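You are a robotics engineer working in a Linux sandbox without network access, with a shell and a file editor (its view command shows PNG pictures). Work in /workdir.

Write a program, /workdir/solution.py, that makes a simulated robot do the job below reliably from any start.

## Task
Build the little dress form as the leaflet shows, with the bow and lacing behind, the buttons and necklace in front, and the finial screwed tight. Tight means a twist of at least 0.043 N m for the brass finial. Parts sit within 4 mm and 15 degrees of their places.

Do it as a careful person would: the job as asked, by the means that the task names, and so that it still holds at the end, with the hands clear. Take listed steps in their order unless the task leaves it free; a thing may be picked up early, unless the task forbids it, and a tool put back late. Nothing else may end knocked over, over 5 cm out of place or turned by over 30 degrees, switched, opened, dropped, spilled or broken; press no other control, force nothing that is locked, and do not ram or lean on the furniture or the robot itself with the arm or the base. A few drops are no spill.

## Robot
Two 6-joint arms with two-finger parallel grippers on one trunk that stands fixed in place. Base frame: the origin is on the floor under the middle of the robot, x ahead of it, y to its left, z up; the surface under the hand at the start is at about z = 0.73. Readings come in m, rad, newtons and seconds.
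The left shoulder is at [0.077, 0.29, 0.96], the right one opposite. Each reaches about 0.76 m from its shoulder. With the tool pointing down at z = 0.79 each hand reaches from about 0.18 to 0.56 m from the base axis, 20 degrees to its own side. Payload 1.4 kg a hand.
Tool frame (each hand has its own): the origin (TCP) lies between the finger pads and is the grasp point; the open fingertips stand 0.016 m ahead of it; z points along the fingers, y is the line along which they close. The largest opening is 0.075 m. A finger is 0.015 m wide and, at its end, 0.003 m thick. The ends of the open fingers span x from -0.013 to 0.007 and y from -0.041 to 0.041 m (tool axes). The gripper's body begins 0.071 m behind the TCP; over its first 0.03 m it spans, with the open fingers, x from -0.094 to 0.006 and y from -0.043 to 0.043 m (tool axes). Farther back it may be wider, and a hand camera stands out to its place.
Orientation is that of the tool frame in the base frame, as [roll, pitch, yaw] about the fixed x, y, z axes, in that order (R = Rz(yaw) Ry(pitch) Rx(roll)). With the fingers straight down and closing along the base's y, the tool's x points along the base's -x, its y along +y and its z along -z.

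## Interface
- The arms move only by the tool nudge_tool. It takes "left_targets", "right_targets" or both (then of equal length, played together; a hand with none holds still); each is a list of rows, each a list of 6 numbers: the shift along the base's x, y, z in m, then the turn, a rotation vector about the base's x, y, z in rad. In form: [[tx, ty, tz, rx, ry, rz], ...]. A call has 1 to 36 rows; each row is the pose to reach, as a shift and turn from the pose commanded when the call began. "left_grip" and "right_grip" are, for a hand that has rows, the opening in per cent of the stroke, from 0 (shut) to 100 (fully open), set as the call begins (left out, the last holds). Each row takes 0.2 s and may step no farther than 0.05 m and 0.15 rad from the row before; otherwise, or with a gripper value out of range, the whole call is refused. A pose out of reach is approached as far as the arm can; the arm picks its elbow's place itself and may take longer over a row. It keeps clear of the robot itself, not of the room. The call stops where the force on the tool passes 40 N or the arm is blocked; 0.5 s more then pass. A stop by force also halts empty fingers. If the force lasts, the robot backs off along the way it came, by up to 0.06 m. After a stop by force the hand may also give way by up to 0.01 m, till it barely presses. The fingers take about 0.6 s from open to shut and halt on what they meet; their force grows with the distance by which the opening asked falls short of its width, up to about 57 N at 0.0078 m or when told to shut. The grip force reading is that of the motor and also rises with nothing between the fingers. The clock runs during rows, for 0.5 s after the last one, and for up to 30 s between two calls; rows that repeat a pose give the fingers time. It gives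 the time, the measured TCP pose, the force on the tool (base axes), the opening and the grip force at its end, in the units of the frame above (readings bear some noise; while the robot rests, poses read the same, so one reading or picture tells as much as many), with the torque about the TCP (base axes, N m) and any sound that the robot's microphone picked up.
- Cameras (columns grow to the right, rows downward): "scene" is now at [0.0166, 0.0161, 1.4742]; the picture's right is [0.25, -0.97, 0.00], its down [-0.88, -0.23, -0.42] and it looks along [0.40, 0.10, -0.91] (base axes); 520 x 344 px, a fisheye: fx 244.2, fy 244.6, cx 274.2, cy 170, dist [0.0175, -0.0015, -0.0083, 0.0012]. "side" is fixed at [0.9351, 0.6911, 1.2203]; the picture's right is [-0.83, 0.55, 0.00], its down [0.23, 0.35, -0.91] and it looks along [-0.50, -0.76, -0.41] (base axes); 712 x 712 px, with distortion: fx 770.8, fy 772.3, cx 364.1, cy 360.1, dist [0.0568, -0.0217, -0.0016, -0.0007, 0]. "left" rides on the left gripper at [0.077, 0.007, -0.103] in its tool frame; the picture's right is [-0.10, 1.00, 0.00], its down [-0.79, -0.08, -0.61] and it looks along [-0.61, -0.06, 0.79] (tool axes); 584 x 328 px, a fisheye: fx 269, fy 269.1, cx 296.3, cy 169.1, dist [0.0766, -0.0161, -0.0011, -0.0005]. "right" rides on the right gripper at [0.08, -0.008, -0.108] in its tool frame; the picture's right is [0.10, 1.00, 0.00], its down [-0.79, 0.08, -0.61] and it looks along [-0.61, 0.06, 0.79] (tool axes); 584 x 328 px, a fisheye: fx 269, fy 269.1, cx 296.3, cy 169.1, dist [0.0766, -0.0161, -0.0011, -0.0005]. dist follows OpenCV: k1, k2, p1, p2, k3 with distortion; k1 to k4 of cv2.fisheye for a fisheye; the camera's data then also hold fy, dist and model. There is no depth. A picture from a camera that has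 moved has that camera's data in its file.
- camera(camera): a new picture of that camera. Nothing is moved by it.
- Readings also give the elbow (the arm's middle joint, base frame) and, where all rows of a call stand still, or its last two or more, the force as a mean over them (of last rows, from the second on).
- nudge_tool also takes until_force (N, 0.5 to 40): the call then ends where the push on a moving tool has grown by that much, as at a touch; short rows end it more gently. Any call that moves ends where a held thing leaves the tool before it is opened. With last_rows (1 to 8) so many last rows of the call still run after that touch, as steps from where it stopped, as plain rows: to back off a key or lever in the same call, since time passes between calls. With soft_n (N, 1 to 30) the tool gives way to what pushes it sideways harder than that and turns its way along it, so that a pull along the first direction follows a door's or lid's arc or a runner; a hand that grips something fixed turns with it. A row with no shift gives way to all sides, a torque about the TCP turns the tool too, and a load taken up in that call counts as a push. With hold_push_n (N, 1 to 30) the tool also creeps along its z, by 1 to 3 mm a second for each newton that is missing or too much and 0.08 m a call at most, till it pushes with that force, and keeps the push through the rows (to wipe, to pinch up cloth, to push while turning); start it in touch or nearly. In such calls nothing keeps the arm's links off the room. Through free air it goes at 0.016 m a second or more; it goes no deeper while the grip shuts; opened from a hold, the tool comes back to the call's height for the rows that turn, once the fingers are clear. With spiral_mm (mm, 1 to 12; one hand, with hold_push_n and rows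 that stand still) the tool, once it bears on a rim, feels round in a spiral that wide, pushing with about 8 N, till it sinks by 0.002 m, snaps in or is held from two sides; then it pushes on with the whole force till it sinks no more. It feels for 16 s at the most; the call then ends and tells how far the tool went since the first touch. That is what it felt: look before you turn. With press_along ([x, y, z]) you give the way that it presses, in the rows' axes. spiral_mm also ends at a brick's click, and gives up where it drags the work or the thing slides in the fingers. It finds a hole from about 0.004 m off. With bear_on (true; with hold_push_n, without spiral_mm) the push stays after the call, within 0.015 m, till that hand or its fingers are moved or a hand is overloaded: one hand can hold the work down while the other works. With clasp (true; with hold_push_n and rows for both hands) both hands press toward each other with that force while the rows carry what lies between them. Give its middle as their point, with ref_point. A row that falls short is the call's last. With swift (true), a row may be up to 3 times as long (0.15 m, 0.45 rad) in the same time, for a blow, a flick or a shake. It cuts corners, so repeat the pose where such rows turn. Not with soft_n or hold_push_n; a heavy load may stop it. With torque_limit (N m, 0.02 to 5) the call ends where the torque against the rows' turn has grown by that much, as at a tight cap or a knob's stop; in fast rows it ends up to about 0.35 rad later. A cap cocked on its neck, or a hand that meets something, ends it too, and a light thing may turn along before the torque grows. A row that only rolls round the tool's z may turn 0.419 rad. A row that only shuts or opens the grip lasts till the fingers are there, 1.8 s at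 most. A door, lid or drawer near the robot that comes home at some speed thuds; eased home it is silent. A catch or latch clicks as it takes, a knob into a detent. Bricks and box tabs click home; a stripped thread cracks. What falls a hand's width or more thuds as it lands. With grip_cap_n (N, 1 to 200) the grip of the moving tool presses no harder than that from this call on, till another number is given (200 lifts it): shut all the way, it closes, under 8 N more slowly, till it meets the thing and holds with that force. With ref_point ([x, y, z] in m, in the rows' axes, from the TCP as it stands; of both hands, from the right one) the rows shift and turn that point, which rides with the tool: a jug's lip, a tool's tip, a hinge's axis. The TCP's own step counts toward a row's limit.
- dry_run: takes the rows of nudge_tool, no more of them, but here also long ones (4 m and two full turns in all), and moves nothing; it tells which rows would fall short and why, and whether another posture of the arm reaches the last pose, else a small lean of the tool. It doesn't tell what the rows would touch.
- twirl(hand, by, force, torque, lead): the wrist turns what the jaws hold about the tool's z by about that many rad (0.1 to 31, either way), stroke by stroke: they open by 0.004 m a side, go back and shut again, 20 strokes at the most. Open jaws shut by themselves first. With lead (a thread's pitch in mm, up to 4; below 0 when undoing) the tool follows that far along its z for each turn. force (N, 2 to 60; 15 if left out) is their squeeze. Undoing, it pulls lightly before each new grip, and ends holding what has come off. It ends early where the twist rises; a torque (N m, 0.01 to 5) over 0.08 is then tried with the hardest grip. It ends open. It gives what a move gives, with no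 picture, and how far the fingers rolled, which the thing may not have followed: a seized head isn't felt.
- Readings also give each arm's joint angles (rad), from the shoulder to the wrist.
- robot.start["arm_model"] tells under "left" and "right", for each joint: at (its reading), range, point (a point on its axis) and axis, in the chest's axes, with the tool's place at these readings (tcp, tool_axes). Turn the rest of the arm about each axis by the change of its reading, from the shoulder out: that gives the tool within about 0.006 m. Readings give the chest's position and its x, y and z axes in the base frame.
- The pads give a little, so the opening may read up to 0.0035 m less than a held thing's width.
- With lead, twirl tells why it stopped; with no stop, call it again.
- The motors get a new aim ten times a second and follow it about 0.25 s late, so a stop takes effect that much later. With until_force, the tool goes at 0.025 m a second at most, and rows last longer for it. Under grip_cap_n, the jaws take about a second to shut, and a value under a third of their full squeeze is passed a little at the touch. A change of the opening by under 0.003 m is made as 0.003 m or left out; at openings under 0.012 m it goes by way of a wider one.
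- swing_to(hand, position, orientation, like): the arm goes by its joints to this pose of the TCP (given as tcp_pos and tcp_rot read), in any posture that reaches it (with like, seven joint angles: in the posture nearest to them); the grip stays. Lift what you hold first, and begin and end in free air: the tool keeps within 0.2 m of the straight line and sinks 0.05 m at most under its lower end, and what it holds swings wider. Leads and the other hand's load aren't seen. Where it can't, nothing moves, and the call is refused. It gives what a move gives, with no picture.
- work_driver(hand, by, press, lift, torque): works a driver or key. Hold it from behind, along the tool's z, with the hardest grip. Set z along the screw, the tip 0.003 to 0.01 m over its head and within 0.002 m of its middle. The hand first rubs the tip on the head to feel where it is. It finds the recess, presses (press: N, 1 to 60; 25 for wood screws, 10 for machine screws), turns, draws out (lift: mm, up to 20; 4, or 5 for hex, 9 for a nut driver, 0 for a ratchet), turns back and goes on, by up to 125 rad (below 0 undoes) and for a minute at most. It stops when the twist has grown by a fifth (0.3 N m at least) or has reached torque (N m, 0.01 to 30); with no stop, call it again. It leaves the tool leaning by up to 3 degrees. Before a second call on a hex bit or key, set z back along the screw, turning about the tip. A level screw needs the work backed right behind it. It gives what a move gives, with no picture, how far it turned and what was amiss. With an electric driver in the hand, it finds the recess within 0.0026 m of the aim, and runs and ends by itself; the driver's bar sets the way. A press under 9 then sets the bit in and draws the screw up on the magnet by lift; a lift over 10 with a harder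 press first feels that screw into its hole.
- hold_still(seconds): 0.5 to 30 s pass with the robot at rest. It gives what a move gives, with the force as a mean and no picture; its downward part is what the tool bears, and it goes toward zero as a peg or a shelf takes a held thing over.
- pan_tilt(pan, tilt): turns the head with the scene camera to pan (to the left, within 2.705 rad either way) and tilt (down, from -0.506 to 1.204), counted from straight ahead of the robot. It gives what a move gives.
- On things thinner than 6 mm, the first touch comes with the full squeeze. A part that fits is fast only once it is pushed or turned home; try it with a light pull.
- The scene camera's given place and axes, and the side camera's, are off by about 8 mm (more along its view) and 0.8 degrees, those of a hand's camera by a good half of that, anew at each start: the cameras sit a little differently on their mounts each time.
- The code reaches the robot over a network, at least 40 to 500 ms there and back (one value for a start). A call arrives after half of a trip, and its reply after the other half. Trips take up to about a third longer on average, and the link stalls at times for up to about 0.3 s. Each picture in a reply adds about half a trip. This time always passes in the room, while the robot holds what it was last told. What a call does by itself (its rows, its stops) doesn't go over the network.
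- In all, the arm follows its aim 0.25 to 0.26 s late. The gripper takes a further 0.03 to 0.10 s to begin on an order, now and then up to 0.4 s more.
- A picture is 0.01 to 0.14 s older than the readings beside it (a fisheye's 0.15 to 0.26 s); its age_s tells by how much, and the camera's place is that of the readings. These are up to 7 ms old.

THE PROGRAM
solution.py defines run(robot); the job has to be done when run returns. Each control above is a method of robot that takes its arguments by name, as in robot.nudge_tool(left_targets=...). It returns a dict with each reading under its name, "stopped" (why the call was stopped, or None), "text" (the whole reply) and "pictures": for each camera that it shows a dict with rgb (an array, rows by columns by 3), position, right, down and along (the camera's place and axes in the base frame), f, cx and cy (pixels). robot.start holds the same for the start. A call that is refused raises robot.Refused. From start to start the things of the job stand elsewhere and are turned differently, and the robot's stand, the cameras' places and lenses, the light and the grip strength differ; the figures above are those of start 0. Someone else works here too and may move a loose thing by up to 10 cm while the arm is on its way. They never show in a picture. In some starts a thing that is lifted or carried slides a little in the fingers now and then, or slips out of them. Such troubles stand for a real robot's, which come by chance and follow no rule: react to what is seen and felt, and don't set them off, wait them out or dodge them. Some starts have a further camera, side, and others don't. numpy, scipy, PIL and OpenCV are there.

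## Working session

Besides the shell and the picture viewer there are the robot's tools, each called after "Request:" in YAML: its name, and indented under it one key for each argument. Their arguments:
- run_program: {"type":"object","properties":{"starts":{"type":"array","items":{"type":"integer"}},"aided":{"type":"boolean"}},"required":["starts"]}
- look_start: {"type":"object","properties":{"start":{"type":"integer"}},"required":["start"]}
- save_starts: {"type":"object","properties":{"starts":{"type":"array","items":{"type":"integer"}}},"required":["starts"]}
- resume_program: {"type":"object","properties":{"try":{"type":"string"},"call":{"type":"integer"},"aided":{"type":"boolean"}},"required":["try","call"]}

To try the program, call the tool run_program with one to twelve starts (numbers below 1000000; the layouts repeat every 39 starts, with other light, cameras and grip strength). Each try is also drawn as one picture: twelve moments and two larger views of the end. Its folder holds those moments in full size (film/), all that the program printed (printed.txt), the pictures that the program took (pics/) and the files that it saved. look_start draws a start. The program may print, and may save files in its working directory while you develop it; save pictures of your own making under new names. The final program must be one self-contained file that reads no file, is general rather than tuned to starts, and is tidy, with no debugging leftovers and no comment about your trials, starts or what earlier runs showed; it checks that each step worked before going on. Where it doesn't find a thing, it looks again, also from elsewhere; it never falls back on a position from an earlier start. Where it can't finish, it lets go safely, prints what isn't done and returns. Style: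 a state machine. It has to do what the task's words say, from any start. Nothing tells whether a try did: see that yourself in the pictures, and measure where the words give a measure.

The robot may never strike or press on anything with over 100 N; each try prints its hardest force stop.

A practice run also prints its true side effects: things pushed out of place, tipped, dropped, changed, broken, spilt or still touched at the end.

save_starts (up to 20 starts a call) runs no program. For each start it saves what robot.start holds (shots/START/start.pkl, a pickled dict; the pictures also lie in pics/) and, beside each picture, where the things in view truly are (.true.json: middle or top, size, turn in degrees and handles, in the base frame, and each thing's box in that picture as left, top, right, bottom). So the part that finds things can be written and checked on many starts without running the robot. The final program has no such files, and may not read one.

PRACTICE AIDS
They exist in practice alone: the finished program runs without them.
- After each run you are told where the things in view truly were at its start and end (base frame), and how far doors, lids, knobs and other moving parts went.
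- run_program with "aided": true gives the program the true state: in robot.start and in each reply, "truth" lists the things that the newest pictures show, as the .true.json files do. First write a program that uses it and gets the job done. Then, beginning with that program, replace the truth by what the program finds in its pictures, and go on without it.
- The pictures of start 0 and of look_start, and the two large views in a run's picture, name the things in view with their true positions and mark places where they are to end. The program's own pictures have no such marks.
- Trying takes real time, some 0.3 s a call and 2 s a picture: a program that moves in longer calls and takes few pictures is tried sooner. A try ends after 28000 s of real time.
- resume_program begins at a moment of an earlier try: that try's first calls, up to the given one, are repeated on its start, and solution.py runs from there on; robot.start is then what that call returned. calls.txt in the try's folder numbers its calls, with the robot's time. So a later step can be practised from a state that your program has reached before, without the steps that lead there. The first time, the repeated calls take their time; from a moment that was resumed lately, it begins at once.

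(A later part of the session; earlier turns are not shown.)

```bash
cd /workdir && cat src/60_room.py src/70_rig.py src/75_views.py
```

```text
# ---------------------------------------------------------------------------------------
# The room, as far as a moving hand has to keep clear of it, and paths through it.
# ---------------------------------------------------------------------------------------

LEAFLET_HALF, LEAFLET_FOOT, LEAFLET_TOP = 0.28, np.array([0.17, -0.009]), np.array([0.3, 0.26])
PART_TOP = 0.047
CLOSE_WORK = 4 * MM
TRAVEL_GAP = 14 * MM
STACK_PADDING = 6 * MM
WORK_JOINT_ROOM = 0.08
JOINT_REACH = np.array([0.45, 0.45, 0.45, 0.3, 0.22, 0.12])


def distance_chart(shape):
    """The distance from a part, by height (from -0.1 m) and radius, in cells of half a mm."""
    z, r = np.mgrid[-200:300, :340] * 0.5 * MM
    radius = np.interp(z, shape.rows[:, 0], shape.rows[:, 1:3].max(1) + abs(shape.rows[:, 3]) / 2)
    points = shape.edges[:, :3]
    corners = np.c_[length(points[:, :2]), points[:, 2]][points[:, 2] <= shape.body_height]
    filled = ((r <= radius) & (z >= 0) & (z <= shape.rows[-1, 0])).astype(np.uint8)
    if WIRE in shape.edges[:, 12]:
        hull = cv2.convexHull((np.vstack([corners, corners * (0, 1)]) / (0.5 * MM) + (0, 200)).astype(np.int32))
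        cv2.fillConvexPoly(filled, hull, 1)
    outside, inside = (ndimage.distance_transform_edt(mask) for mask in (1 - filled, filled))
    return ((outside - inside) * 0.5 * MM).astype(np.float32)


def part_balls(name):
    """Balls that fill a part, in its own frame."""
    height, radius = HEIGHT[name], RADIUS[name]
    size = min(radius, height / 2) + 2 * MM
    ring = radius - size + 3 * MM
    angle = np.linspace(0, 2 * np.pi, 1 + int(2 * np.pi * ring / size), endpoint=False)
    levels = [height / 2] if 2 * size > height else [size - 3 * MM, height - size + 3 * MM]
    return np.array([(r * np.cos(a), r * np.sin(a), z, size) for z in levels
                     for r, a in [(0, 0)] + [(ring, a) for a in angle if ring > 4 * MM]])


CHARTS = {name: distance_chart(SHAPES[name]) for name in ORDER}
PART_BALLS = {name: part_balls(name) for name in ORDER}


def moved_balls(frame, balls):
    return np.c_[carry(frame, balls[:, :3]), balls[:, 3]]


def box_gap(points, middle, half):
    beyond = abs(points - middle) - half
    return length(beyond.clip(0)) + beyond.max(-1).clip(None, 0)


def part_gap(name, frame, points):
    local = carry(invert(frame), points)
    return sample(CHARTS[name], np.stack([length(local[..., :2]), local[..., 2] + 0.1], -1) / (0.5 * MM))


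def ball_gap(points, balls):
    squares = dot(points, points)[..., None] - 2 * points @ balls[:, :3].T + dot(balls[:, :3], balls[:, :3])
    return (np.sqrt(squares.clip(0)) - balls[:, 3]).min(-1)


class Room:
    """The obstacles of one arm.

    Its fingers and its load may come CLOSE_WORK nearer to the board and to the parts named in
    close; other built parts get a wider berth.  As long as a part is missing, an empty hand
    keeps above all that could be that part.
    """

    def __init__(self, belief, hand, width=None, close=(), without=(), other=True):
        self.belief, self.hand, self.close = belief, hand, close
        self.to_board = invert(belief.place("board"))
        self.riders = hand_balls(belief.posture[hand].width if width is None else width)
        held = belief.held(hand)
        if held and held not in without:
            self.riders = np.vstack([self.riders, moved_balls(belief.value[held], PART_BALLS[held])])
        self.frames = {name: belief.place(name) for name in belief.parts()
                       if name != held and name not in without}
        self.floor = 0.0 if held or len(belief.parts()) == len(ORDER) else PART_TOP
        self.balls = placed_balls(belief, OTHER[hand]) if other else None

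    def gaps(self, q):
        """How far the arm is from the nearest obstacle, for any stack of joint angles."""
        centres, radii = arm_balls(SIDE[self.hand], q, self.riders)
        centres = centres + self.belief.arm_shift(self.hand)
        allowed = np.zeros(len(radii))
        allowed[:2 * len(FINGER_BALLS)] = CLOSE_WORK
        allowed[2 * len(FINGER_BALLS) + len(HAND_BALLS):len(self.riders)] = 3 * CLOSE_WORK
        local = carry(self.to_board, centres)
        half = np.r_[BOARD_HALF, BOARD_THICKNESS]
        ground = np.minimum(local[..., 2] + BOARD_THICKNESS, box_gap(local, -BOARD_THICKNESS * UP, half))
        face = unit(LEAFLET_TOP - LEAFLET_FOOT)[::-1] * (-1, 1)
        leaflet = np.max([(local[..., 1:] - LEAFLET_FOOT) @ face, abs(local[..., 0]) - LEAFLET_HALF,
                          local[..., 2] - LEAFLET_TOP[1]], 0)
        gaps = [ground - self.floor + allowed, leaflet, box_gap(centres, CHEST_MIDDLE, CHEST_HALF),
                length(centres[..., :2]) - 0.09]
        if self.balls is not None:
            gaps.append(ball_gap(centres, self.balls) - 0.015)
        for name, frame in self.frames.items():
            padding = STACK_PADDING if self.belief.parent[name] in ORDER else 0.0
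            gaps.append(part_gap(name, frame, centres) + (allowed if name in self.close else -padding))
        return (np.min(gaps, 0) - radii).min(-1)

    def joint_room(self, q):
        return joint_room(q - self.belief.value[self.hand][:6])

    def fits(self, tools, joint_margin):
        """The joint angles for each tool pose, and its gap to the obstacles (-1 out of reach)."""
        q = self.belief.solve(self.hand, tools)
        gaps, reached = np.full(q.shape[:-1], -1.0), self.joint_room(q) > joint_margin
        if reached.any():
            gaps[reached] = np.concatenate([self.gaps(part) for part in np.array_split(
                q[reached], 1 + reached.sum() // 300)])
        return q, gaps

    def path(self, goal, margin=TRAVEL_GAP):
        """Joint angles at close steps on a short free way to the goal, or None."""
        start = self.belief.joints(self.hand)
        ends = np.array([start, goal])
        end_gaps = self.gaps(ends)

        def free(q):
            away = length((q[:, None] - ends) * JOINT_REACH)
            return self.gaps(q) > np.minimum((end_gaps - 1 * MM + 0.1 * away).min(-1), margin)

        nodes = np.vstack([ends, self._waypoints(ends)])
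        nodes = nodes[np.r_[True, True, free(nodes[2:])]]
        costs = length((nodes[:, None] - nodes) * JOINT_REACH) + 0.02
        checked = set()
        for _ in range(400):
            before = csgraph.dijkstra(costs, indices=1, return_predecessors=True)[1]
            route = [0]
            while route[-1] > 1 or len(route) == 1:
                route.append(before[route[-1]])
            if route[-1] < 0:
                break
            for a, b in zip(route, route[1:]):
                if (a, b) not in checked and not free(joint_line(nodes[a], nodes[b], 0.012)).all():
                    costs[a, b] = costs[b, a] = 0
                    break
                checked.add((a, b))
            else:
                legs = [joint_line(nodes[a], nodes[b], 0.004) for a, b in zip(route, route[1:])]
                return np.vstack([start] + legs)
        return None

    def _waypoints(self, ends):
        tools = shift(self.belief.arm_shift(self.hand)) @ forward(SIDE[self.hand], ends).tool
        raised = [shift(rise * UP) @ tools @ shift(-back * UP)
                  for rise, back in ((0.03, 0), (0.07, 0), (0.03, 0.05), (0.1, 0.06), (0, 0.1))]
        random = np.random.default_rng(0)
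        between = ends[0] + random.random((90, 1)) * (ends[1] - ends[0])
        between += random.random((90, 1)) * (0.35 * random.normal(size=(90, 6)) - [0, 0.55, 0.1, -0.2, 0, 0])
        nodes = np.vstack([self.belief.solve(self.hand, np.concatenate(raised)), between])
        return nodes[self.joint_room(nodes) > WORK_JOINT_ROOM]


def joint_line(start, end, step):
    count = 1 + int(length((end - start) * JOINT_REACH) / step)
    return start + np.arange(1, count + 1)[:, None] / count * (end - start)


def tool_line(start, end, step=2 * MM):
    """Poses at close steps from one to the other, the first left out."""
    change = gap(start, end)
    count = 1 + int(max(length(change[:3]), 0.15 * length(change[3:])) / step)
    return nudged(start, np.arange(1, count + 1)[:, None] / count * change)


# ---------------------------------------------------------------------------------------
# The robot's controls, in terms of true poses.
# ---------------------------------------------------------------------------------------

class Setback(Exception):
    """A step didn't come out as it should."""


ROWS_A_CALL = 36
PARKED = {hand: inverse(side, shift([0.22, 0.4 * side, 1.02]) @ tool_turn(0.35 * side, 0.2))
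          for hand, side in SIDE.items()}


def paced(side, path, speeds):
    """The rows of a path whose steps may be taken at these speeds (m a row), eased in and out."""
    tools = forward(side, path).tool
    marks = carry(tools, np.array([(0, 0, 0.016), (0.09, 0, -0.11), (-0.06, 0, -0.17)]))
    went, turned = length(np.diff(marks, axis=0)).max(-1), length(gap(tools[:-1], tools[1:])[:, 3:])
    along = np.cumsum(went) - went / 2
    ends = np.minimum(along, went.sum() - along)
    speeds = np.minimum(speeds, np.sqrt(0.02 * (ends + MM)))
    speeds = np.sqrt(np.min(speeds**2 + 0.02 * abs(along[:, None] - along), 1))
    time = np.r_[0, np.cumsum(np.maximum(went / speeds, turned / 0.13) + 1e-9)]
    ticks = np.linspace(0, time[-1], 2 + int(time[-1]))[1:]
    return np.stack([np.interp(ticks, time, angles) for angles in path.T], -1)


def sense_after(sense, steps):
    """On which side of their play the joints lie after each of some steps."""
    senses = []
    for step in steps:
        sense = np.clip(sense + step / 0.004, -1, 1)
        senses.append(sense)
    return np.array(senses)


class Rig:
    def __init__(self, robot):
        self.robot, self.belief, self.reading = robot, Belief(), robot.start
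        self.aims, self.blank, self.random = {}, {}, np.random.default_rng(0)
        for hand, side in SIDE.items():
            posture = Posture(self.angles(hand), np.zeros(6), self.width(hand))
            self.belief.move_arm(hand, posture)
            self.aims[hand] = forward(side, posture.q).tool
        for hand in SIDE:
            self.blank[hand] = View(hand, robot.start["pictures"][hand], self.belief.posture)
            self.blank[hand].aim(self.belief)

    def angles(self, hand):
        return np.array(self.reading[f"{hand}_joint angles"])[JOINTS_READ]

    def width(self, hand):
        return self.reading[f"{hand}_width"]

    def holds(self, hand):
        return self.width(hand) > 4.5 * MM and self.reading[f"{hand}_finger_force"] > 12

    def picture(self, source):
        picture = self.robot.camera(camera=source)["pictures"][source]
        if source not in SIDE:
            axes = np.stack([picture[key] for key in ("right", "down", "along")], -1)
            self.belief.put("scene camera", pose(rot(rotvec(axes)), picture["position"]),
                            sigmas(8, 12, 0.8, 0.8))
        return View(source, picture, self.belief.posture)

    def look(self, hand, skip=()):
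        """Takes a picture and corrects the belief by it."""
        view = self.picture(hand)
        view.seen = track(self.belief, view, skip)
        return view

    def command(self, hand, tools, opening=None, trail=None):
        """One call that takes the tool, as the robot reckons it, through some poses."""
        orders = {f"{hand}_targets": gap(self.aims[hand], tools).tolist()}
        if opening is not None:
            orders[f"{hand}_grip"] = float(np.clip(100 * opening / STROKE, 0, 100))
        try:
            self.reading = self.robot.nudge_tool(**orders)
        except self.robot.Refused as refusal:
            raise Setback(f"a move was refused: {refusal}") from refusal
        for each, before in list(self.belief.posture.items()):
            q = self.angles(each)
            steps = [q - before.q]
            if each == hand and trail is not None and len(trail) > 3 and not self.reading["stopped"]:
                steps = np.diff(np.vstack([before.q, trail]), axis=0) + (q - trail[-1]) / len(trail)
            self.belief.move_arm(each, Posture(q, sense_after(before.sense, steps)[-1], self.width(each)))
        self.aims[hand] = tools[-1]
        if self.reading["stopped"]:
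            self.aims[hand] = forward(SIDE[hand], self.angles(hand)).tool
            raise Setback(f"the {hand} arm stopped: {self.reading['stopped']}")

    def make_up(self, hand, share):
        """Lets the next move make up for a share of what the arm has stayed behind its aim."""
        now = forward(SIDE[hand], self.angles(hand)).tool
        self.aims[hand] = nudged(self.aims[hand], share * gap(self.aims[hand], now))

    def follow(self, hand, path, speeds, opening=None, rest=1):
        """Moves an arm along true joint angles, from where it is, and lets it come to rest."""
        side, now = SIDE[hand], self.belief.posture[hand]
        rows = paced(side, path, np.broadcast_to(speeds, len(path))[1:])
        senses = sense_after(now.sense, np.diff(np.vstack([path[0], rows]), axis=0))
        read = rows - self.belief.joint_error(hand, rows, senses, abs(rows - path[0]))
        read = np.vstack([read] + [read[-1:]] * rest)
        for part in np.array_split(read, -(-len(read) // ROWS_A_CALL)):
            self.command(hand, forward(side, part).tool, opening, part)

    def travel(self, hand, goal, opening=None, margin=TRAVEL_GAP):
        """Takes an arm to these joint angles on a free way, with the other one out of it."""
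        width = max(self.width(hand), opening or 0)
        room = Room(self.belief, hand, width)
        path = room.path(goal, margin) if room.gaps(goal) > 0 else None
        if path is None and not self.is_parked(OTHER[hand]):
            self.park(OTHER[hand], make_way=False)
            room = Room(self.belief, hand, width)
            path = room.path(goal, margin)
        if path is None:
            raise Setback(f"the {hand} arm has no free way")
        self.follow(hand, path, np.clip(0.9 * room.gaps(path), 0.008, 0.045), opening)
        self.make_up(hand, 0.5)

    def glide(self, hand, *tools, speed=0.008, opening=None, rest=1):
        """Moves the tool in straight lines through some true poses."""
        corners = [self.belief.place(hand), *tools]
        line = np.concatenate([tool_line(a, b) for a, b in zip(corners, corners[1:])])
        path = np.vstack([self.belief.joints(hand), self.belief.solve(hand, line)])
        if not np.all(joint_room(path) > -0.05):
            raise Setback(f"the {hand} arm can't reach")
        self.make_up(hand, 0.9 * np.exp(-len(line) / 6))
        self.follow(hand, path, speed, opening, rest)

    def grip(self, hand, opening):
        self.command(hand, self.aims[hand][None], opening)

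    def is_parked(self, hand):
        return abs(self.belief.joints(hand) - PARKED[hand]).max() < 0.15

    def park(self, hand, make_way=True):
        if self.is_parked(hand):
            return
        if make_way or Room(self.belief, hand).path(PARKED[hand]) is not None:
            self.travel(hand, PARKED[hand])


# ---------------------------------------------------------------------------------------
# Where to look from.
# ---------------------------------------------------------------------------------------

def work_top(belief, cell, rim=0.04):
    """Points on the board and round it that the robot's chest doesn't cover."""
    x, y = grid(*[np.arange(-half - rim, half + rim, cell) for half in BOARD_HALF])
    points = carry(belief.place("board"), np.c_[x, y, 0 * x][y < LEAFLET_FOOT[0]])
    return points[box_gap(points[:, :2], CHEST_MIDDLE[:2], CHEST_HALF[:2]) > 0.01]


def sight(belief, blank, tools, points):
    """How sharply the camera at each tool pose sees each point: 1 from 0.25 m, 0 if not at all."""
    frames = tools @ belief.value[blank.camera]
    rays = frames[:, None, :3, 3] - points
    shown = blank.shows(blank.lens.pixels(carry(invert(frames), points)))
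    return shown * np.minimum(0.25 / length(rays), 1.3) ** 2, unit(rays)


def free_hands(belief):
    return [hand for hand in SIDE if not belief.held(hand)]


def survey_views(rig, points, count):
    """Hands and joint angles from which the points are seen well, each of them several times."""
    belief, options = rig.belief, {}
    for hand, blank in rig.blank.items():
        bearing, reach, z, swing, tilt = rig.random.uniform(
            (-1.3, 0.18, 0.88, -1.3, -0.35), (1.3, 0.6, 1.0, 1.3, 0.8), (1500, 5)).T
        tools = (shift(arm_base(SIDE[hand]) * (1, 1, 0)) @ spin(bearing) @ shift(np.c_[reach, 0 * z, z])
                 @ tool_turn(swing, tilt))
        q, gaps = Room(belief, hand, STROKE, other=False).fits(tools, 0.2)
        sharpness, rays = sight(belief, blank, tools[gaps > 0.05], points)
        options[hand] = q[gaps > 0.05], sharpness * np.clip(2.5 * rays[..., 2] - 0.9, 0, 1)
    seen, chosen = np.zeros(len(points)), []
    for hand in (list(SIDE) * count)[:count]:
        q, worth = options[hand]
        gains = (np.exp(-seen / 1.2) - np.exp(-(seen + worth) / 1.2)).sum(1)
        for earlier_hand, earlier in chosen:
            if earlier_hand == hand:
                gains *= np.minimum(length(q - earlier) / 0.9, 1)
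        if gains.any():
            chosen.append((hand, q[np.argmax(gains)]))
            seen += worth[np.argmax(gains)]
    return sorted(chosen, key=lambda view: (view[0], view[1][0]))


def survey(rig, points, count):
    """Pictures of the points from several places."""
    views = []
    for hand, q in survey_views(rig, points, count):
        rig.park(OTHER[hand])
        rig.travel(hand, q, STROKE, margin=0.03)
        views.append(rig.picture(hand))
    return views


def watch(rig, hand, points, liking, keep_off=()):
    """Brings a free hand's camera to where it sees all points, from a side that is liked.

    liking rates the directions from the points to the camera; keep_off are joint angles that
    the other arm is going to take.  Tells whether there is such a place.
    """
    belief, blank, middle = rig.belief, rig.blank[hand], points.mean(0)
    swing, tilt, roll, distance, column, row = rig.random.uniform(
        (-1.7, -0.2, -0.6, 0.14, 0.2, 0.1), (1.7, 1.9, 0.6, 0.32, 0.8, 0.6), (6000, 6)).T
    turns = tool_turn(np.arctan2(*(middle - arm_base(SIDE[hand]))[1::-1]) + swing, tilt) @ spin(roll)
    ahead = distance[:, None] * blank.lens.rays(np.c_[column, row] * blank.lens.size)
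    tools = shift(middle - carry(turns @ belief.value[blank.camera], ahead[:, None])[:, 0]) @ turns
    tools[0] = belief.place(hand)
    sharpness, rays = sight(belief, blank, tools, points)
    worth = sharpness.min(1) * liking(rays.mean(1)) * np.r_[1.4, np.ones(len(tools) - 1)]
    room = Room(belief, hand, STROKE)
    room.balls = np.vstack([room.balls] + [placed_balls(belief, OTHER[hand], q) for q in keep_off])
    screens = np.vstack([room.balls] + [moved_balls(belief.place(name), PART_BALLS[name])
                                        for name in belief.parts() if belief.parent[name] == "board"
                                        and name != "foot"])
    for chosen in np.array_split(np.argsort(-worth), 12):
        for i, q, free in zip(chosen, *room.fits(tools[chosen], 0.15)):
            eye = carry(tools[i], belief.value[blank.camera][:3, 3])
            if worth[i] > 0.05 and free > 0.025 and not behind_balls(points, eye, screens).any():
                if i == 0 or room.path(q) is not None:
                    rig.travel(hand, q, STROKE)
                    return True
    return False
```

```bash
cd /workdir && cat src/80_plans.py
```

```text
# ---------------------------------------------------------------------------------------
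# Grasps, and the choice of a move.
# ---------------------------------------------------------------------------------------

GRIP_POINT = np.array([0.0, 0.0, 11.5 * MM])
LIFT = 0.04
WORK_GAP = 4.5 * MM
ROUND = ("neck", "finial")
ROUND_STEP = 15 * DEG
# At what height a part's body is gripped, and its width there, in mm.
BODY_GRIPS = {"column": (17, 26), "hip": (10, 57), "corset": (12, 36), "bust": (20, 56),
              "neck": (11, 22.5), "finial": (8.5, 17.5)}
# Over how many round steps the hand has to be able to turn a part at its seat.
SWEEP_STEPS = {"neck": 7, "finial": 8}
EASY_ENOUGH = 0.12
# The fingers may meet a peg this much askew, at the cost of that share of ease.
SKEWS = {0: 1.0, -10 * DEG: 0.3, 10 * DEG: 0.3, -20 * DEG: 0.1, 20 * DEG: 0.1}

# A way to hold a part: the turns about its axis that make no odds, and tool poses in its frame.
Hold = namedtuple("Hold", "name width opening turns grasps")
Move = namedtuple("Move", "ease hold hand turn grasp spot")


def turns_by(step):
    return spin(np.arange(0, 2 * np.pi - 0.01, step))


def hold_on(name, width, step, grasps):
    opening = min(width + (12 if name == "finial" else 19) * MM, STROKE)
    grasps, balls = grasps @ shift(-GRIP_POINT), hand_balls(opening)
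    clear = (part_gap(name, np.eye(4), carry(grasps, balls[:, :3])) - balls[:, 3]).min(-1) > 0.5 * MM
    return Hold(name, width, opening, turns_by(2 * np.pi if name in FACED else step), grasps[clear])


def standing_hold(name):
    """From above, by the peg, or by the body of a part that has none."""
    tools = tool_turn(*grid(np.arange(4 if name in FACED else 1) * np.pi / 2, np.arange(-60, 71, 5) * DEG))
    if name in ROUND:
        height, width = MM * np.array(BODY_GRIPS[name])
        return hold_on(name, width, ROUND_STEP, shift(height * UP) @ tools)
    return hold_on(name, 2 * PEG[0] * MM, np.pi / 2, shift((HEIGHT[name] + 8.6 * MM) * UP) @ tools)


def lying_hold(name):
    """Across the body, so that the hand can stand the part up; a finial also by its ends."""
    height, width = MM * np.array(BODY_GRIPS[name])
    tools = tool_turn(*grid([-np.pi / 2, np.pi / 2] if name in FACED else [0.0], np.arange(-120, 121, 7.5) * DEG))
    grasps = shift(height * UP) @ tools @ shift(4 * MM * (name in FACED) * UP)
    if name == "finial":
        by_ends = shift(HEIGHT[name] / 2 * UP) @ spin(np.array([-0.5, 0.5]) * np.pi, (1, 0, 0))
        grasps = np.concatenate([grasps, shift(4 * MM * UP) @ grasps[abs(grasps[:, 2, 2]) < 0.5], by_ends])
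    return hold_on(name, width, ROUND_STEP, grasps)


STANDING = {name: standing_hold(name) for name in ORDER}
LYING = {name: lying_hold(name) for name in BODY_GRIPS}


def is_by_peg(hold):
    return hold is STANDING[hold.name] and hold.name not in ROUND


def below(name):
    return ORDER[ORDER.index(name) - 1]


def work_room(belief, hand, hold):
    close = [below(hold.name)] if hold.name in ROUND else []
    return Room(belief, hand, hold.opening, close, without=[hold.name], other=False)


def ease_of(room, tools):
    """From 0 (not at all) to 1: how well an arm can work at each tool pose and straight above it."""
    q, gaps = room.fits(tools, WORK_JOINT_ROOM)
    ease, free = np.zeros(gaps.shape), gaps > WORK_GAP
    tools = tools[free]
    q_above, gaps_above = room.fits(shift(LIFT * UP) @ tools, WORK_JOINT_ROOM)
    joints = np.minimum(room.joint_room(q[free]), room.joint_room(q_above))
    tilt = np.arctan2(-tools[:, 2, 0], -tools[:, 2, 2])
    ease[free] = ((joints / 0.35).clip(0, 1) * ((gaps_above - WORK_GAP) / 0.02).clip(0, 1)
                  / (1 + ((tilt - 0.5) / 0.8) ** 2 + (tools[:, 2, 1] / 0.3) ** 2))
    return ease


def grasp_ease(belief, hand, hold, frames, wanted=True, sweep=1):
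    """The ease of each wanted grasp on a part in each pose, and the turn that gives it."""
    wanted = np.broadcast_to(wanted, len(hold.grasps))
    table = np.zeros(frames.shape[:-2] + (len(hold.turns), len(wanted)))
    tools = frames[..., None, None, :, :] @ hold.turns[:, None] @ hold.grasps[wanted]
    table[..., wanted] = ease_of(work_room(belief, hand, hold), tools)
    table = ndimage.minimum_filter1d(table, sweep, axis=-2, mode="wrap")
    return table.max(-2), hold.turns[table.argmax(-2)]


def pick_ease(belief, hand, hold):
    """Like grasp_ease, for a part where it is now; a loose peg turns to fit the fingers."""
    skews = SKEWS if is_by_peg(hold) else {0: 1.0}
    askew = spin(np.array(list(skews), float))
    ease, turns = grasp_ease(belief, hand, hold, belief.place(hold.name) @ askew)
    ease = ease * np.array(list(skews.values()))[:, None]
    best = ease.argmax(0)
    return ease.max(0), askew[best] @ turns[best, np.arange(len(best))]


def is_built(belief, name):
    return name in belief.value and belief.root(name) == "foot"


def built(belief):
    return [name for name in ORDER if is_built(belief, name)]


def seat_of(belief, name):
    """Where a part belongs: upright on the one below it, turned like that one and the foot."""
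    under = belief.place(below(name))
    yaw = yaw_of(under) + np.clip(wrap(yaw_of(belief.place("foot")) - yaw_of(under)), -2 * DEG, 2 * DEG)
    return shift(carry(under, HEIGHT[below(name)] * UP)) @ spin(yaw)


def built_up_to(belief, name):
    """A copy of the belief in which it is this part's turn."""
    future = belief.copy()
    for each in ORDER[len(built(belief)):ORDER.index(name)]:
        future.put(each, shift(HEIGHT[below(each)] * UP), np.zeros(6), below(each))
    return future


def seat_ease(future, hand, name):
    return grasp_ease(future, hand, STANDING[name], seat_of(future, name), sweep=SWEEP_STEPS.get(name, 1))[0]


def beside_form(future, name):
    """Whether a part can be lifted without touching what has been built."""
    widest = max(RADIUS[each] for each in built(future))
    away = length((carry(future.place(name), HEIGHT[name] / 2 * UP) - future.place("foot")[:3, 3])[:2])
    return away > widest + RADIUS[name] + 8 * MM or widest <= RADIUS["foot"]


def best_move(moves):
    move = max(moves, key=lambda each: each.ease, default=None)
    return move if move and move.ease > 0 else None


def direct_move(belief, name):
    """The best way to take a part straight to its seat when it is its turn, or None."""
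    future, hold, moves = built_up_to(belief, name), STANDING[name], []
    if not beside_form(future, name) or is_lying(belief.place(name)):
        return None
    for hand in SIDE:
        here, turns = pick_ease(future, hand, hold)
        ease = here * seat_ease(future, hand, name)
        best = ease.argmax()
        moves.append(Move(ease[best], hold, hand, turns[best], hold.grasps[best], None))
    return best_move(moves)


def free_spots(belief, name, count, random):
    """Upright poses on the board, within reach and with room round them, turned at random."""
    half = BAIZE_HALF - RADIUS[name] - 5 * MM
    x, y, yaw = random.uniform(np.r_[-half, 0], np.r_[half, 2 * np.pi], (12 * count, 3)).T
    spots = belief.place("board") @ shift(np.c_[x, y, 0 * x]) @ spin(yaw)
    places = spots[:, :3, 3]
    free = np.min([length((places - arm_base(side))[:, :2]) for side in SIDE.values()], 0) < 0.62
    for other in belief.parts():
        if other != name:
            size = RADIUS["large hoop"] + 0.015 if other == "foot" else RADIUS[other]
            free &= length((places - belief.place(other)[:3, 3])[:, :2]) > size + RADIUS[name] + 0.02
    return spots[free][:count]


def leaning_poses(name):
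    """Poses on the edge of its underside from which a part drops upright when it is let go."""
    depth = SHAPES[name].rows[0, 2]
    leans = np.arctan2(2 * depth, HEIGHT[name]) * np.array([-0.55, -0.28, 0, 0.28, 0.55])
    frames = spin(leans, (1, 0, 0))
    return shift(np.outer(-carry(frames, SHAPES[name].edges[:, :3])[..., 2].min(-1), UP)) @ frames


def onward_ease(belief, name, spots):
    """How easily a part could be taken to its seat from each of some spots."""
    future, ease = built_up_to(belief, name), np.zeros(len(spots))
    for hand in SIDE:
        seat = seat_ease(future, hand, name)
        there = grasp_ease(future, hand, STANDING[name], spots, seat > 0.5 * seat.max())[0]
        ease = np.maximum(ease, (there * seat).max(-1))
    return ease


def moves_to(belief, hold, spots):
    """For each spot, the best move that takes a part there."""
    moves = [[] for _ in spots]
    for hand in SIDE:
        here, turns = pick_ease(belief, hand, hold)
        there, spot_turns = grasp_ease(belief, hand, hold, spots, here > 0)
        ease = here * there
        for i, best in enumerate(ease.argmax(-1)):
            moves[i].append(Move(ease[i, best], hold, hand, turns[best], hold.grasps[best],
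                                 spots[i] @ spot_turns[i, best]))
    return [max(pair, key=lambda move: move.ease) for pair in moves]


def staging_move(belief, name, random, detour=True):
    """The best way to put a part where it can be taken to its seat from, or else halfway there."""
    lying = is_lying(belief.place(name))
    hold = (LYING if lying else STANDING)[name]
    count = 100 if len(hold.turns) > 4 else 600
    spots = free_spots(belief, name, count * (1 + 2 * (lying and name in FACED)), random)
    onward = onward_ease(belief, name, spots)
    spots, onward = spots[onward > 2 * EASY_ENOUGH], onward[onward > 2 * EASY_ENOUGH]
    if lying:
        spots = spots @ random.choice(leaning_poses(name), len(spots))
    move = best_move(each._replace(ease=each.ease * later)
                     for each, later in zip(moves_to(belief, hold, spots), onward))
    if move or not detour:
        return move
    spots = free_spots(belief, name, count, random)
    if lying:
        spots = spots @ random.choice(LYING_POSES[name], len(spots))
    for move in sorted(moves_to(belief, hold, spots), key=lambda each: -each.ease)[:6]:
        later = belief.copy()
        later.put(name, move.spot, np.zeros(6))
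        if move.ease > 0 and staging_move(later, name, random, False):
            return move
    return None


def spot_aside(belief, hand, hold, random):
    """Where the hand can best put down the part that it holds, or None."""
    name = hold.name
    spots = free_spots(belief, name, 400, random)
    worth = 0.1 + onward_ease(belief, name, spots)
    if hold is not STANDING[name]:
        rests = np.concatenate([leaning_poses(name), LYING_POSES[name]])
        spots = spots @ random.choice(rests, len(spots)) @ random.choice(hold.turns, len(spots))
        worth = np.where(is_lying(spots), 0.02, worth)
    worth = worth * ease_of(work_room(belief, hand, hold), spots @ invert(belief.value[name]))
    return spots[worth.argmax()] if worth.any() else None


def next_move(belief, random):
    """Puts awkward parts right while the form is still low, and else fetches the next one."""
    for name in reversed(ORDER[len(built(belief)):]):
        direct = direct_move(belief, name)
        if not direct or direct.ease < EASY_ENOUGH:
            staged = staging_move(belief, name, random)
            if staged and not (direct and direct.ease > 0.7 * staged.ease):
                return staged
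    return direct
```

```bash
cd /workdir && cat src/85_handling.py
```

```text
# ---------------------------------------------------------------------------------------
# Picking a part up, putting it down, and fitting it on the form.
# ---------------------------------------------------------------------------------------

# Turns of a part that make it look much the same from afar.
LOOK_ALIKES = {name: [spin(np.pi)] for name in FACED} | {
    "column": [spin(-30 * DEG), spin(30 * DEG)], "finial": [shift(HEIGHT["finial"] * UP) @ spin(np.pi, (1, 0, 0))]}
SEATED = sigmas(0.4, 0.15, 0.4, 30)
THREAD_LENGTH = 6 * MM


class Lost(Setback):
    """A part isn't where it was thought to be."""

    def __init__(self, name):
        super().__init__(f"the {name} isn't where it was expected")
        self.name = name


def is_seen(name, views):
    return any(name in view.seen and view.seen[name].support > 0.6 for view in views)


def least_support(name, views):
    """How well the least sure of the views that should show a part bears its pose out."""
    return min((view.seen[name].support for view in views if name in view.seen and view.seen[name].points > 14),
               default=1.0)


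def allow_slide(belief, name, factor):
    belief.loosen(name, factor * np.array([MM, 0, MM, 0.3 * DEG, 2.5 * DEG, 0.3 * DEG]), GRIP_POINT)


def loosen_form(belief, factor=1.0):
    """Allows for the built parts having shifted within their play."""
    for name in built(belief):
        belief.loosen(name, factor * (sigmas(0.2, 0, 0, 0.3) if name == "foot" else sigmas(0.1, 0, 0.15, 0.7)))


def fit_again(belief, name, views):
    """Fits a part anew with more doubt if a view doesn't bear it out; keeps what fits better."""
    for factor in (4, 10):
        before = least_support(name, views)
        if before > 0.6:
            return
        trial, names = belief.copy(), [name]
        if belief.parent[name] in SIDE:
            allow_slide(trial, name, factor)
        elif belief.parent[name] in ORDER:
            loosen_form(trial, factor)
            names = built(belief)
        else:
            trial.loosen(name, factor * sigmas(1, 0, 0, 0 if name == "neck" else 1.5))
        again = [copy.copy(view) for view in views]
        for view in again:
            view.seen = view.seen | fit_edges(trial, view, names)
        if least_support(name, again) > max(before + 0.15, 0.7):
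            belief.restore(trial)
            views[:] = again


def confirm(belief, name, views):
    """Makes sure that at least one of some views shows a part, and that all agree with the loads."""
    for each in dict.fromkeys([name, *filter(None, (belief.held(view.hand) for view in views))]):
        fit_again(belief, each, views)
    if not is_seen(name, views):
        raise Lost(name)
    return views


def look_at(rig, name, eyes):
    return confirm(rig.belief, name, [rig.look(hand) for hand in eyes])


def reconsider(belief, name, view):
    """Takes another pose for a loose part if a close view bears it out clearly better."""
    if name not in view.seen:
        return False
    best, least = None, max(view.seen[name].closeness + 0.08, 0.45)
    for turn in [np.eye(4)] + LOOK_ALIKES.get(name, []):
        trial = belief.copy()
        trial.put(name, belief.value[name] @ turn, sigmas(2.5, 1.5, 6, 0 if name == "neck" else 8), "board")
        seen = fit_edges(trial, view, [name])
        if name in seen and seen[name].closeness > least:
            best, least = trial, seen[name].closeness
    if best:
        belief.restore(best)
    return best is not None


def raised(frame, height):
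    return shift(height * UP) @ frame


def miss_of(belief, hand, tool):
    """By how much the grip point is off where it would be at a tool pose."""
    return carry(belief.place(hand), GRIP_POINT) - carry(tool, GRIP_POINT)


def make_way(rig, hand, tool):
    """Parks the other arm unless it is well clear of this one working at a tool pose."""
    belief = rig.belief
    own = placed_balls(belief, hand, belief.solve(hand, raised(tool, LIFT / 2)))
    if not (ball_gap(own[:, :3], placed_balls(belief, OTHER[hand])) - own[:, 3]).min() > 0.07:
        rig.park(OTHER[hand])


def close_on(rig, hand, hold):
    rig.grip(hand, 0.0)
    if not 0.85 * hold.width - 2.5 * MM < rig.width(hand) < 1.25 * hold.width:
        raise Setback(f"the fingers missed the {hold.name}")


def let_go(rig, hand, hold):
    rig.grip(hand, hold.opening)
    if rig.width(hand) < hold.opening - 4 * MM:
        rig.grip(hand, hold.opening)


def back_off(rig, hand, margin):
    """Opens a hand that shouldn't hold anything, and lifts it if something is within the margin."""
    belief = rig.belief
    if not belief.held(hand) and (rig.holds(hand) or rig.width(hand) < 0.02):
        rig.grip(hand, max(rig.width(hand) + 12 * MM, 0.03))
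    room, above = Room(belief, hand), raised(belief.place(hand), LIFT)
    now = room.gaps(belief.joints(hand))
    if now < margin and room.fits(above, 0.0)[1] > min(now, TRAVEL_GAP):
        rig.glide(hand, above)


def pick(rig, move):
    """Takes a part and lifts it."""
    belief, name, hand = rig.belief, move.hold.name, move.hand

    def tool():
        return belief.place(name) @ move.turn @ move.grasp

    make_way(rig, hand, tool())
    rig.travel(hand, belief.solve(hand, raised(tool(), LIFT)), move.hold.opening)
    belief.loosen(name, sigmas(1.5, 0, 0, 3))
    for height in (0.014, 0.0):
        view = rig.look(hand)
        if reconsider(belief, name, view):
            raise Setback(f"the {name} lies otherwise than was thought")
        confirm(belief, name, [view])
        if not work_room(belief, hand, move.hold).fits(tool(), 0.02)[1] > WORK_GAP - 2 * MM:
            raise Setback(f"the {name} needs another grasp")
        rig.glide(hand, raised(tool(), height))
    for _ in range(3):
        look_at(rig, name, [hand])
        if length(miss_of(belief, hand, tool())) < 1.2 * MM:
            break
        rig.glide(hand, tool())
    close_on(rig, hand, move.hold)
    askew = wrap(yaw_of(move.turn), np.pi / 2) / 2 if is_by_peg(move.hold) else 0.0
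    belief.put(name, invert(move.grasp) @ spin(-askew), np.zeros(6), hand)
    belief.loosen(name, np.array([1.2 * MM, 0.3 * MM, 1.2 * MM, 0.7 * DEG, 2 * DEG, 0.7 * DEG]), GRIP_POINT)
    belief.loosen_turn(name, abs(askew))
    rig.glide(hand, raised(belief.place(hand), LIFT), speed=0.012)
    check_load(rig, hand, [hand])


def check_load(rig, hand, eyes):
    """Finds out how the held part sits in the fingers, where it may have slid."""
    belief, name = rig.belief, rig.belief.held(hand)
    if not rig.holds(hand):
        raise Lost(name)
    allow_slide(belief, name, 1.5)
    views = [rig.look(eye) for eye in eyes]
    fit_again(belief, name, views)
    if not is_seen(name, views):
        raise Setback(f"the {name} has slid in the fingers")


def put_down(rig, move):
    """Sets the held part on the board, at the move's spot."""
    belief, name, hand = rig.belief, move.hold.name, move.hand
    spot = invert(belief.place("board")) @ move.spot

    def tool():
        return belief.place("board") @ spot @ invert(belief.value[name])

    make_way(rig, hand, tool())
    rig.travel(hand, belief.solve(hand, raised(tool(), LIFT)))
    check_load(rig, hand, [hand])
    rig.glide(hand, raised(tool(), 8 * MM), speed=0.012)
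    rig.look(hand)
    rig.glide(hand, raised(tool(), 0.3 * MM), speed=0.004)
    let_go(rig, hand, move.hold)
    if is_lying(spot):
        belief.put(name, spot, sigmas(3, 0.5, 2, 8), "board")
    else:
        rest = shift(spot[:3, 3] * (1, 1, 0)) @ spin(yaw_of(spot))
        belief.put(name, rest, sigmas(1.5 + 10 * lean_of(spot), 0.2, 0.2, 0 if name in ROUND else 3), "board")
    rig.glide(hand, raised(belief.place(hand), LIFT), speed=0.012)
    look_at(rig, name, [hand])


def socket_yaw(belief, view):
    """How the square hole in the neck's underside is turned, and how clearly it shows."""
    along, way = grid(np.linspace(-0.8, 0.8, 5), np.arange(4) * np.pi / 2)
    square = carry(spin(way), np.c_[0 * way + 1, along, 0 * way][:, None])[:, 0]
    x, y = grid(*[np.arange(-10, 10, 0.4) * MM] * 2)
    places = belief.place("neck") @ shift(np.c_[x, y, 0 * x])
    reds = np.log(cv2.GaussianBlur(view.image[..., 0], (0, 0), 0.6) + 5)
    yaws, scores = np.arange(-45, 45, 1.5) * DEG, []
    view.aim(belief)
    for yaw in yaws:
        inner, outer = (sample(reds, view.pixels(carry(places @ spin(yaw), half * MM * square))) for half in (4, 5.9))
        scores.append(((outer - inner).mean(-1) - (outer - inner).std(-1)).max())
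    return np.angle(np.sum(np.square(scores) ** 2 * np.exp(4j * yaws))) / 4, np.ptp(scores)


def show_socket(rig, hand):
    """Holds the neck's underside to the other hand's camera to learn how it is turned."""
    belief, eye = rig.belief, OTHER[hand]
    for _ in range(3):
        x, y, z, swing, tilt = rig.random.uniform(
            (0.25, -0.2, 0.85, -1.7, 1.2), (0.5, 0.2, 1.05, 0.0, 2.0), (1500, 5)).T
        tools = shift(np.c_[x, y, z]) @ tool_turn(SIDE[hand] * swing, tilt)
        rig.park(eye)
        q, gaps = Room(belief, hand).fits(tools, 0.2)
        necks = tools @ belief.value["neck"]
        wanted = unit(arm_base(SIDE[eye]) + [0.3, 0.0, 0.0] - necks[:, :3, 3])
        rig.travel(hand, q[np.argmax(gaps.clip(None, 0.06) * (1 - dot(necks[:, :3, 2], wanted)))])
        neck = belief.place("neck")
        if watch(rig, eye, carry(neck, 6 * MM * np.array([(1, 0, -1), (-1, 0, -1), (0, 1, -1), (0, -1, -1)])),
                 lambda rays: (-rays @ neck[:3, 2]).clip(0) ** 4):
            check_load(rig, hand, [hand])
            yaw, clearness = socket_yaw(belief, rig.picture(eye))
            if clearness > 0.15:
                belief.value["neck"] = belief.value["neck"] @ spin(yaw)
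                return
    raise Setback("the neck's socket can't be made out")


def turn_for_seat(belief, hand, name):
    """Of the held part's like turns, takes the one that is easiest at its seat."""
    turns = turns_by(np.pi / 2) if name == "neck" else STANDING[name].turns
    tools = seat_of(belief, name) @ turns @ invert(belief.value[name])
    ease = ease_of(work_room(belief, hand, STANDING[name]), tools)
    if name == "finial":
        ease = np.min([np.roll(ease, steps) for steps in range(SWEEP_STEPS[name])], 0)
    belief.value[name] = belief.value[name] @ invert(turns[ease.argmax()])
    return ease.max() > 0


def watch_seat(rig, hand, name):
    """The hands whose cameras see a seat, once the other one has been brought to look at it."""
    belief, seat = rig.belief, seat_of(rig.belief, name)
    tool = seat @ invert(belief.value[name])
    points = carry(seat, np.array([(0, 0, -0.012), (0, 0, 0.0), (0, 0, 0.012 if name in ROUND else 0.035)]))

    def liking(rays):
        return (0.25 + (rays @ tool[:3, 1]) ** 2) / (1 + ((rays[:, 2] - 0.25) / 0.35) ** 2)

    clear_of = belief.solve(hand, raised(tool, 14 * MM))
    return [hand, OTHER[hand]] if watch(rig, OTHER[hand], points, liking, [clear_of]) else [hand]


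def line_up(rig, hand):
    """Brings the held part just over the peg or stud that it goes on; gives the cameras in use."""
    belief, name = rig.belief, rig.belief.held(hand)
    hover = 3.5 * MM + (8 * MM if name == "finial" else PEG_RISE)

    def tool(height):
        return raised(seat_of(belief, name), height) @ invert(belief.value[name])

    make_way(rig, hand, tool(0.0))
    rig.travel(hand, belief.solve(hand, tool(LIFT)))
    eyes = watch_seat(rig, hand, name)
    check_load(rig, hand, eyes)
    for attempt in range(6):
        rig.glide(hand, tool(hover), speed=0.008 if attempt == 0 else 0.003)
        allow_slide(belief, name, 0.4)
        views = look_at(rig, below(name), eyes)
        miss = gap(raised(seat_of(belief, name), hover), belief.place(name))
        if length(miss[:2]) < (0.7 + 0.15 * attempt) * MM and length(miss[3:]) < 2 * DEG and is_seen(name, views):
            return eyes
    raise Setback(f"the {name} can't be lined up")


def lower(rig, hand, height):
    """Lowers the held part to a height over its seat, and checks that nothing is in its way."""
    belief, name = rig.belief, rig.belief.held(hand)
    tool = raised(seat_of(belief, name), height) @ invert(belief.value[name])
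    rig.glide(hand, tool, speed=0.003)
    if miss_of(belief, hand, tool)[2] > 2.5 * MM or not rig.holds(hand):
        raise Setback(f"the {name} doesn't go on")


def fit(rig, hand):
    """Puts the held part on its peg and checks that it has gone home."""
    belief, name = rig.belief, rig.belief.held(hand)
    eyes = line_up(rig, hand)
    lower(rig, hand, 6 * MM)
    lower(rig, hand, 0.7 * MM)
    let_go(rig, hand, STANDING[name])
    turn = spin(yaw_of(invert(belief.place(below(name))) @ belief.place(name)))
    belief.put(name, raised(turn, HEIGHT[below(name)]), sigmas(0.6, 1.5, 1.5, 0 if name == "neck" else 2),
               below(name))
    loosen_form(belief)
    rig.glide(hand, raised(belief.place(hand), LIFT), speed=0.008)
    look_at(rig, name, eyes)
    check_home(belief, name)


def check_home(belief, name):
    """A part that doesn't sit right down on the one below it counts as loose."""
    home = raised(spin(yaw_of(belief.value[name])), HEIGHT[below(name)])
    off = gap(home, belief.value[name])
    if off[2] > 2 * MM + THREAD_LENGTH * (name == "finial") or length(off[3:5]) > 5 * DEG:
        belief.hand_over(name, "board")
        raise Setback(f"the {name} hasn't gone home")
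    if name != "finial":
        belief.pin(name, home, SEATED)


def find_on_form(rig, name):
    """Looks from several sides for a missing part at or over its seat; tells if it is there."""
    belief, eyes = rig.belief, free_hands(rig.belief)
    points = carry(seat_of(belief, name), np.outer([-0.02, HEIGHT[name] + 0.02], UP))
    for attempt in range(3):
        hand, side = eyes[attempt % len(eyes)], spin(2.1 * attempt)[0, :3]
        watch(rig, hand, points, lambda rays: (1.2 + rays @ side) ** 2 / (1 + ((rays[:, 2] - 0.35) / 0.3) ** 2))
        view, trials = rig.look(hand), []
        for rise in np.linspace(0, PEG_RISE, 3):
            trial = belief.copy()
            loosen_form(trial, 3)
            trial.put(name, shift((HEIGHT[below(name)] + rise) * UP),
                      sigmas(1 + 200 * rise, 2, 2 + 400 * rise, 0 if name in ROUND else 6), below(name))
            seen = fit_edges(trial, view, built(trial)).get(name)
            if seen and seen.points > 20 and seen.support > 0.7 and seen.closeness > 0.45:
                trials.append((seen.closeness, trial))
        if trials:
            belief.restore(max(trials, key=lambda each: each[0])[1])
            return True
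    return False
```

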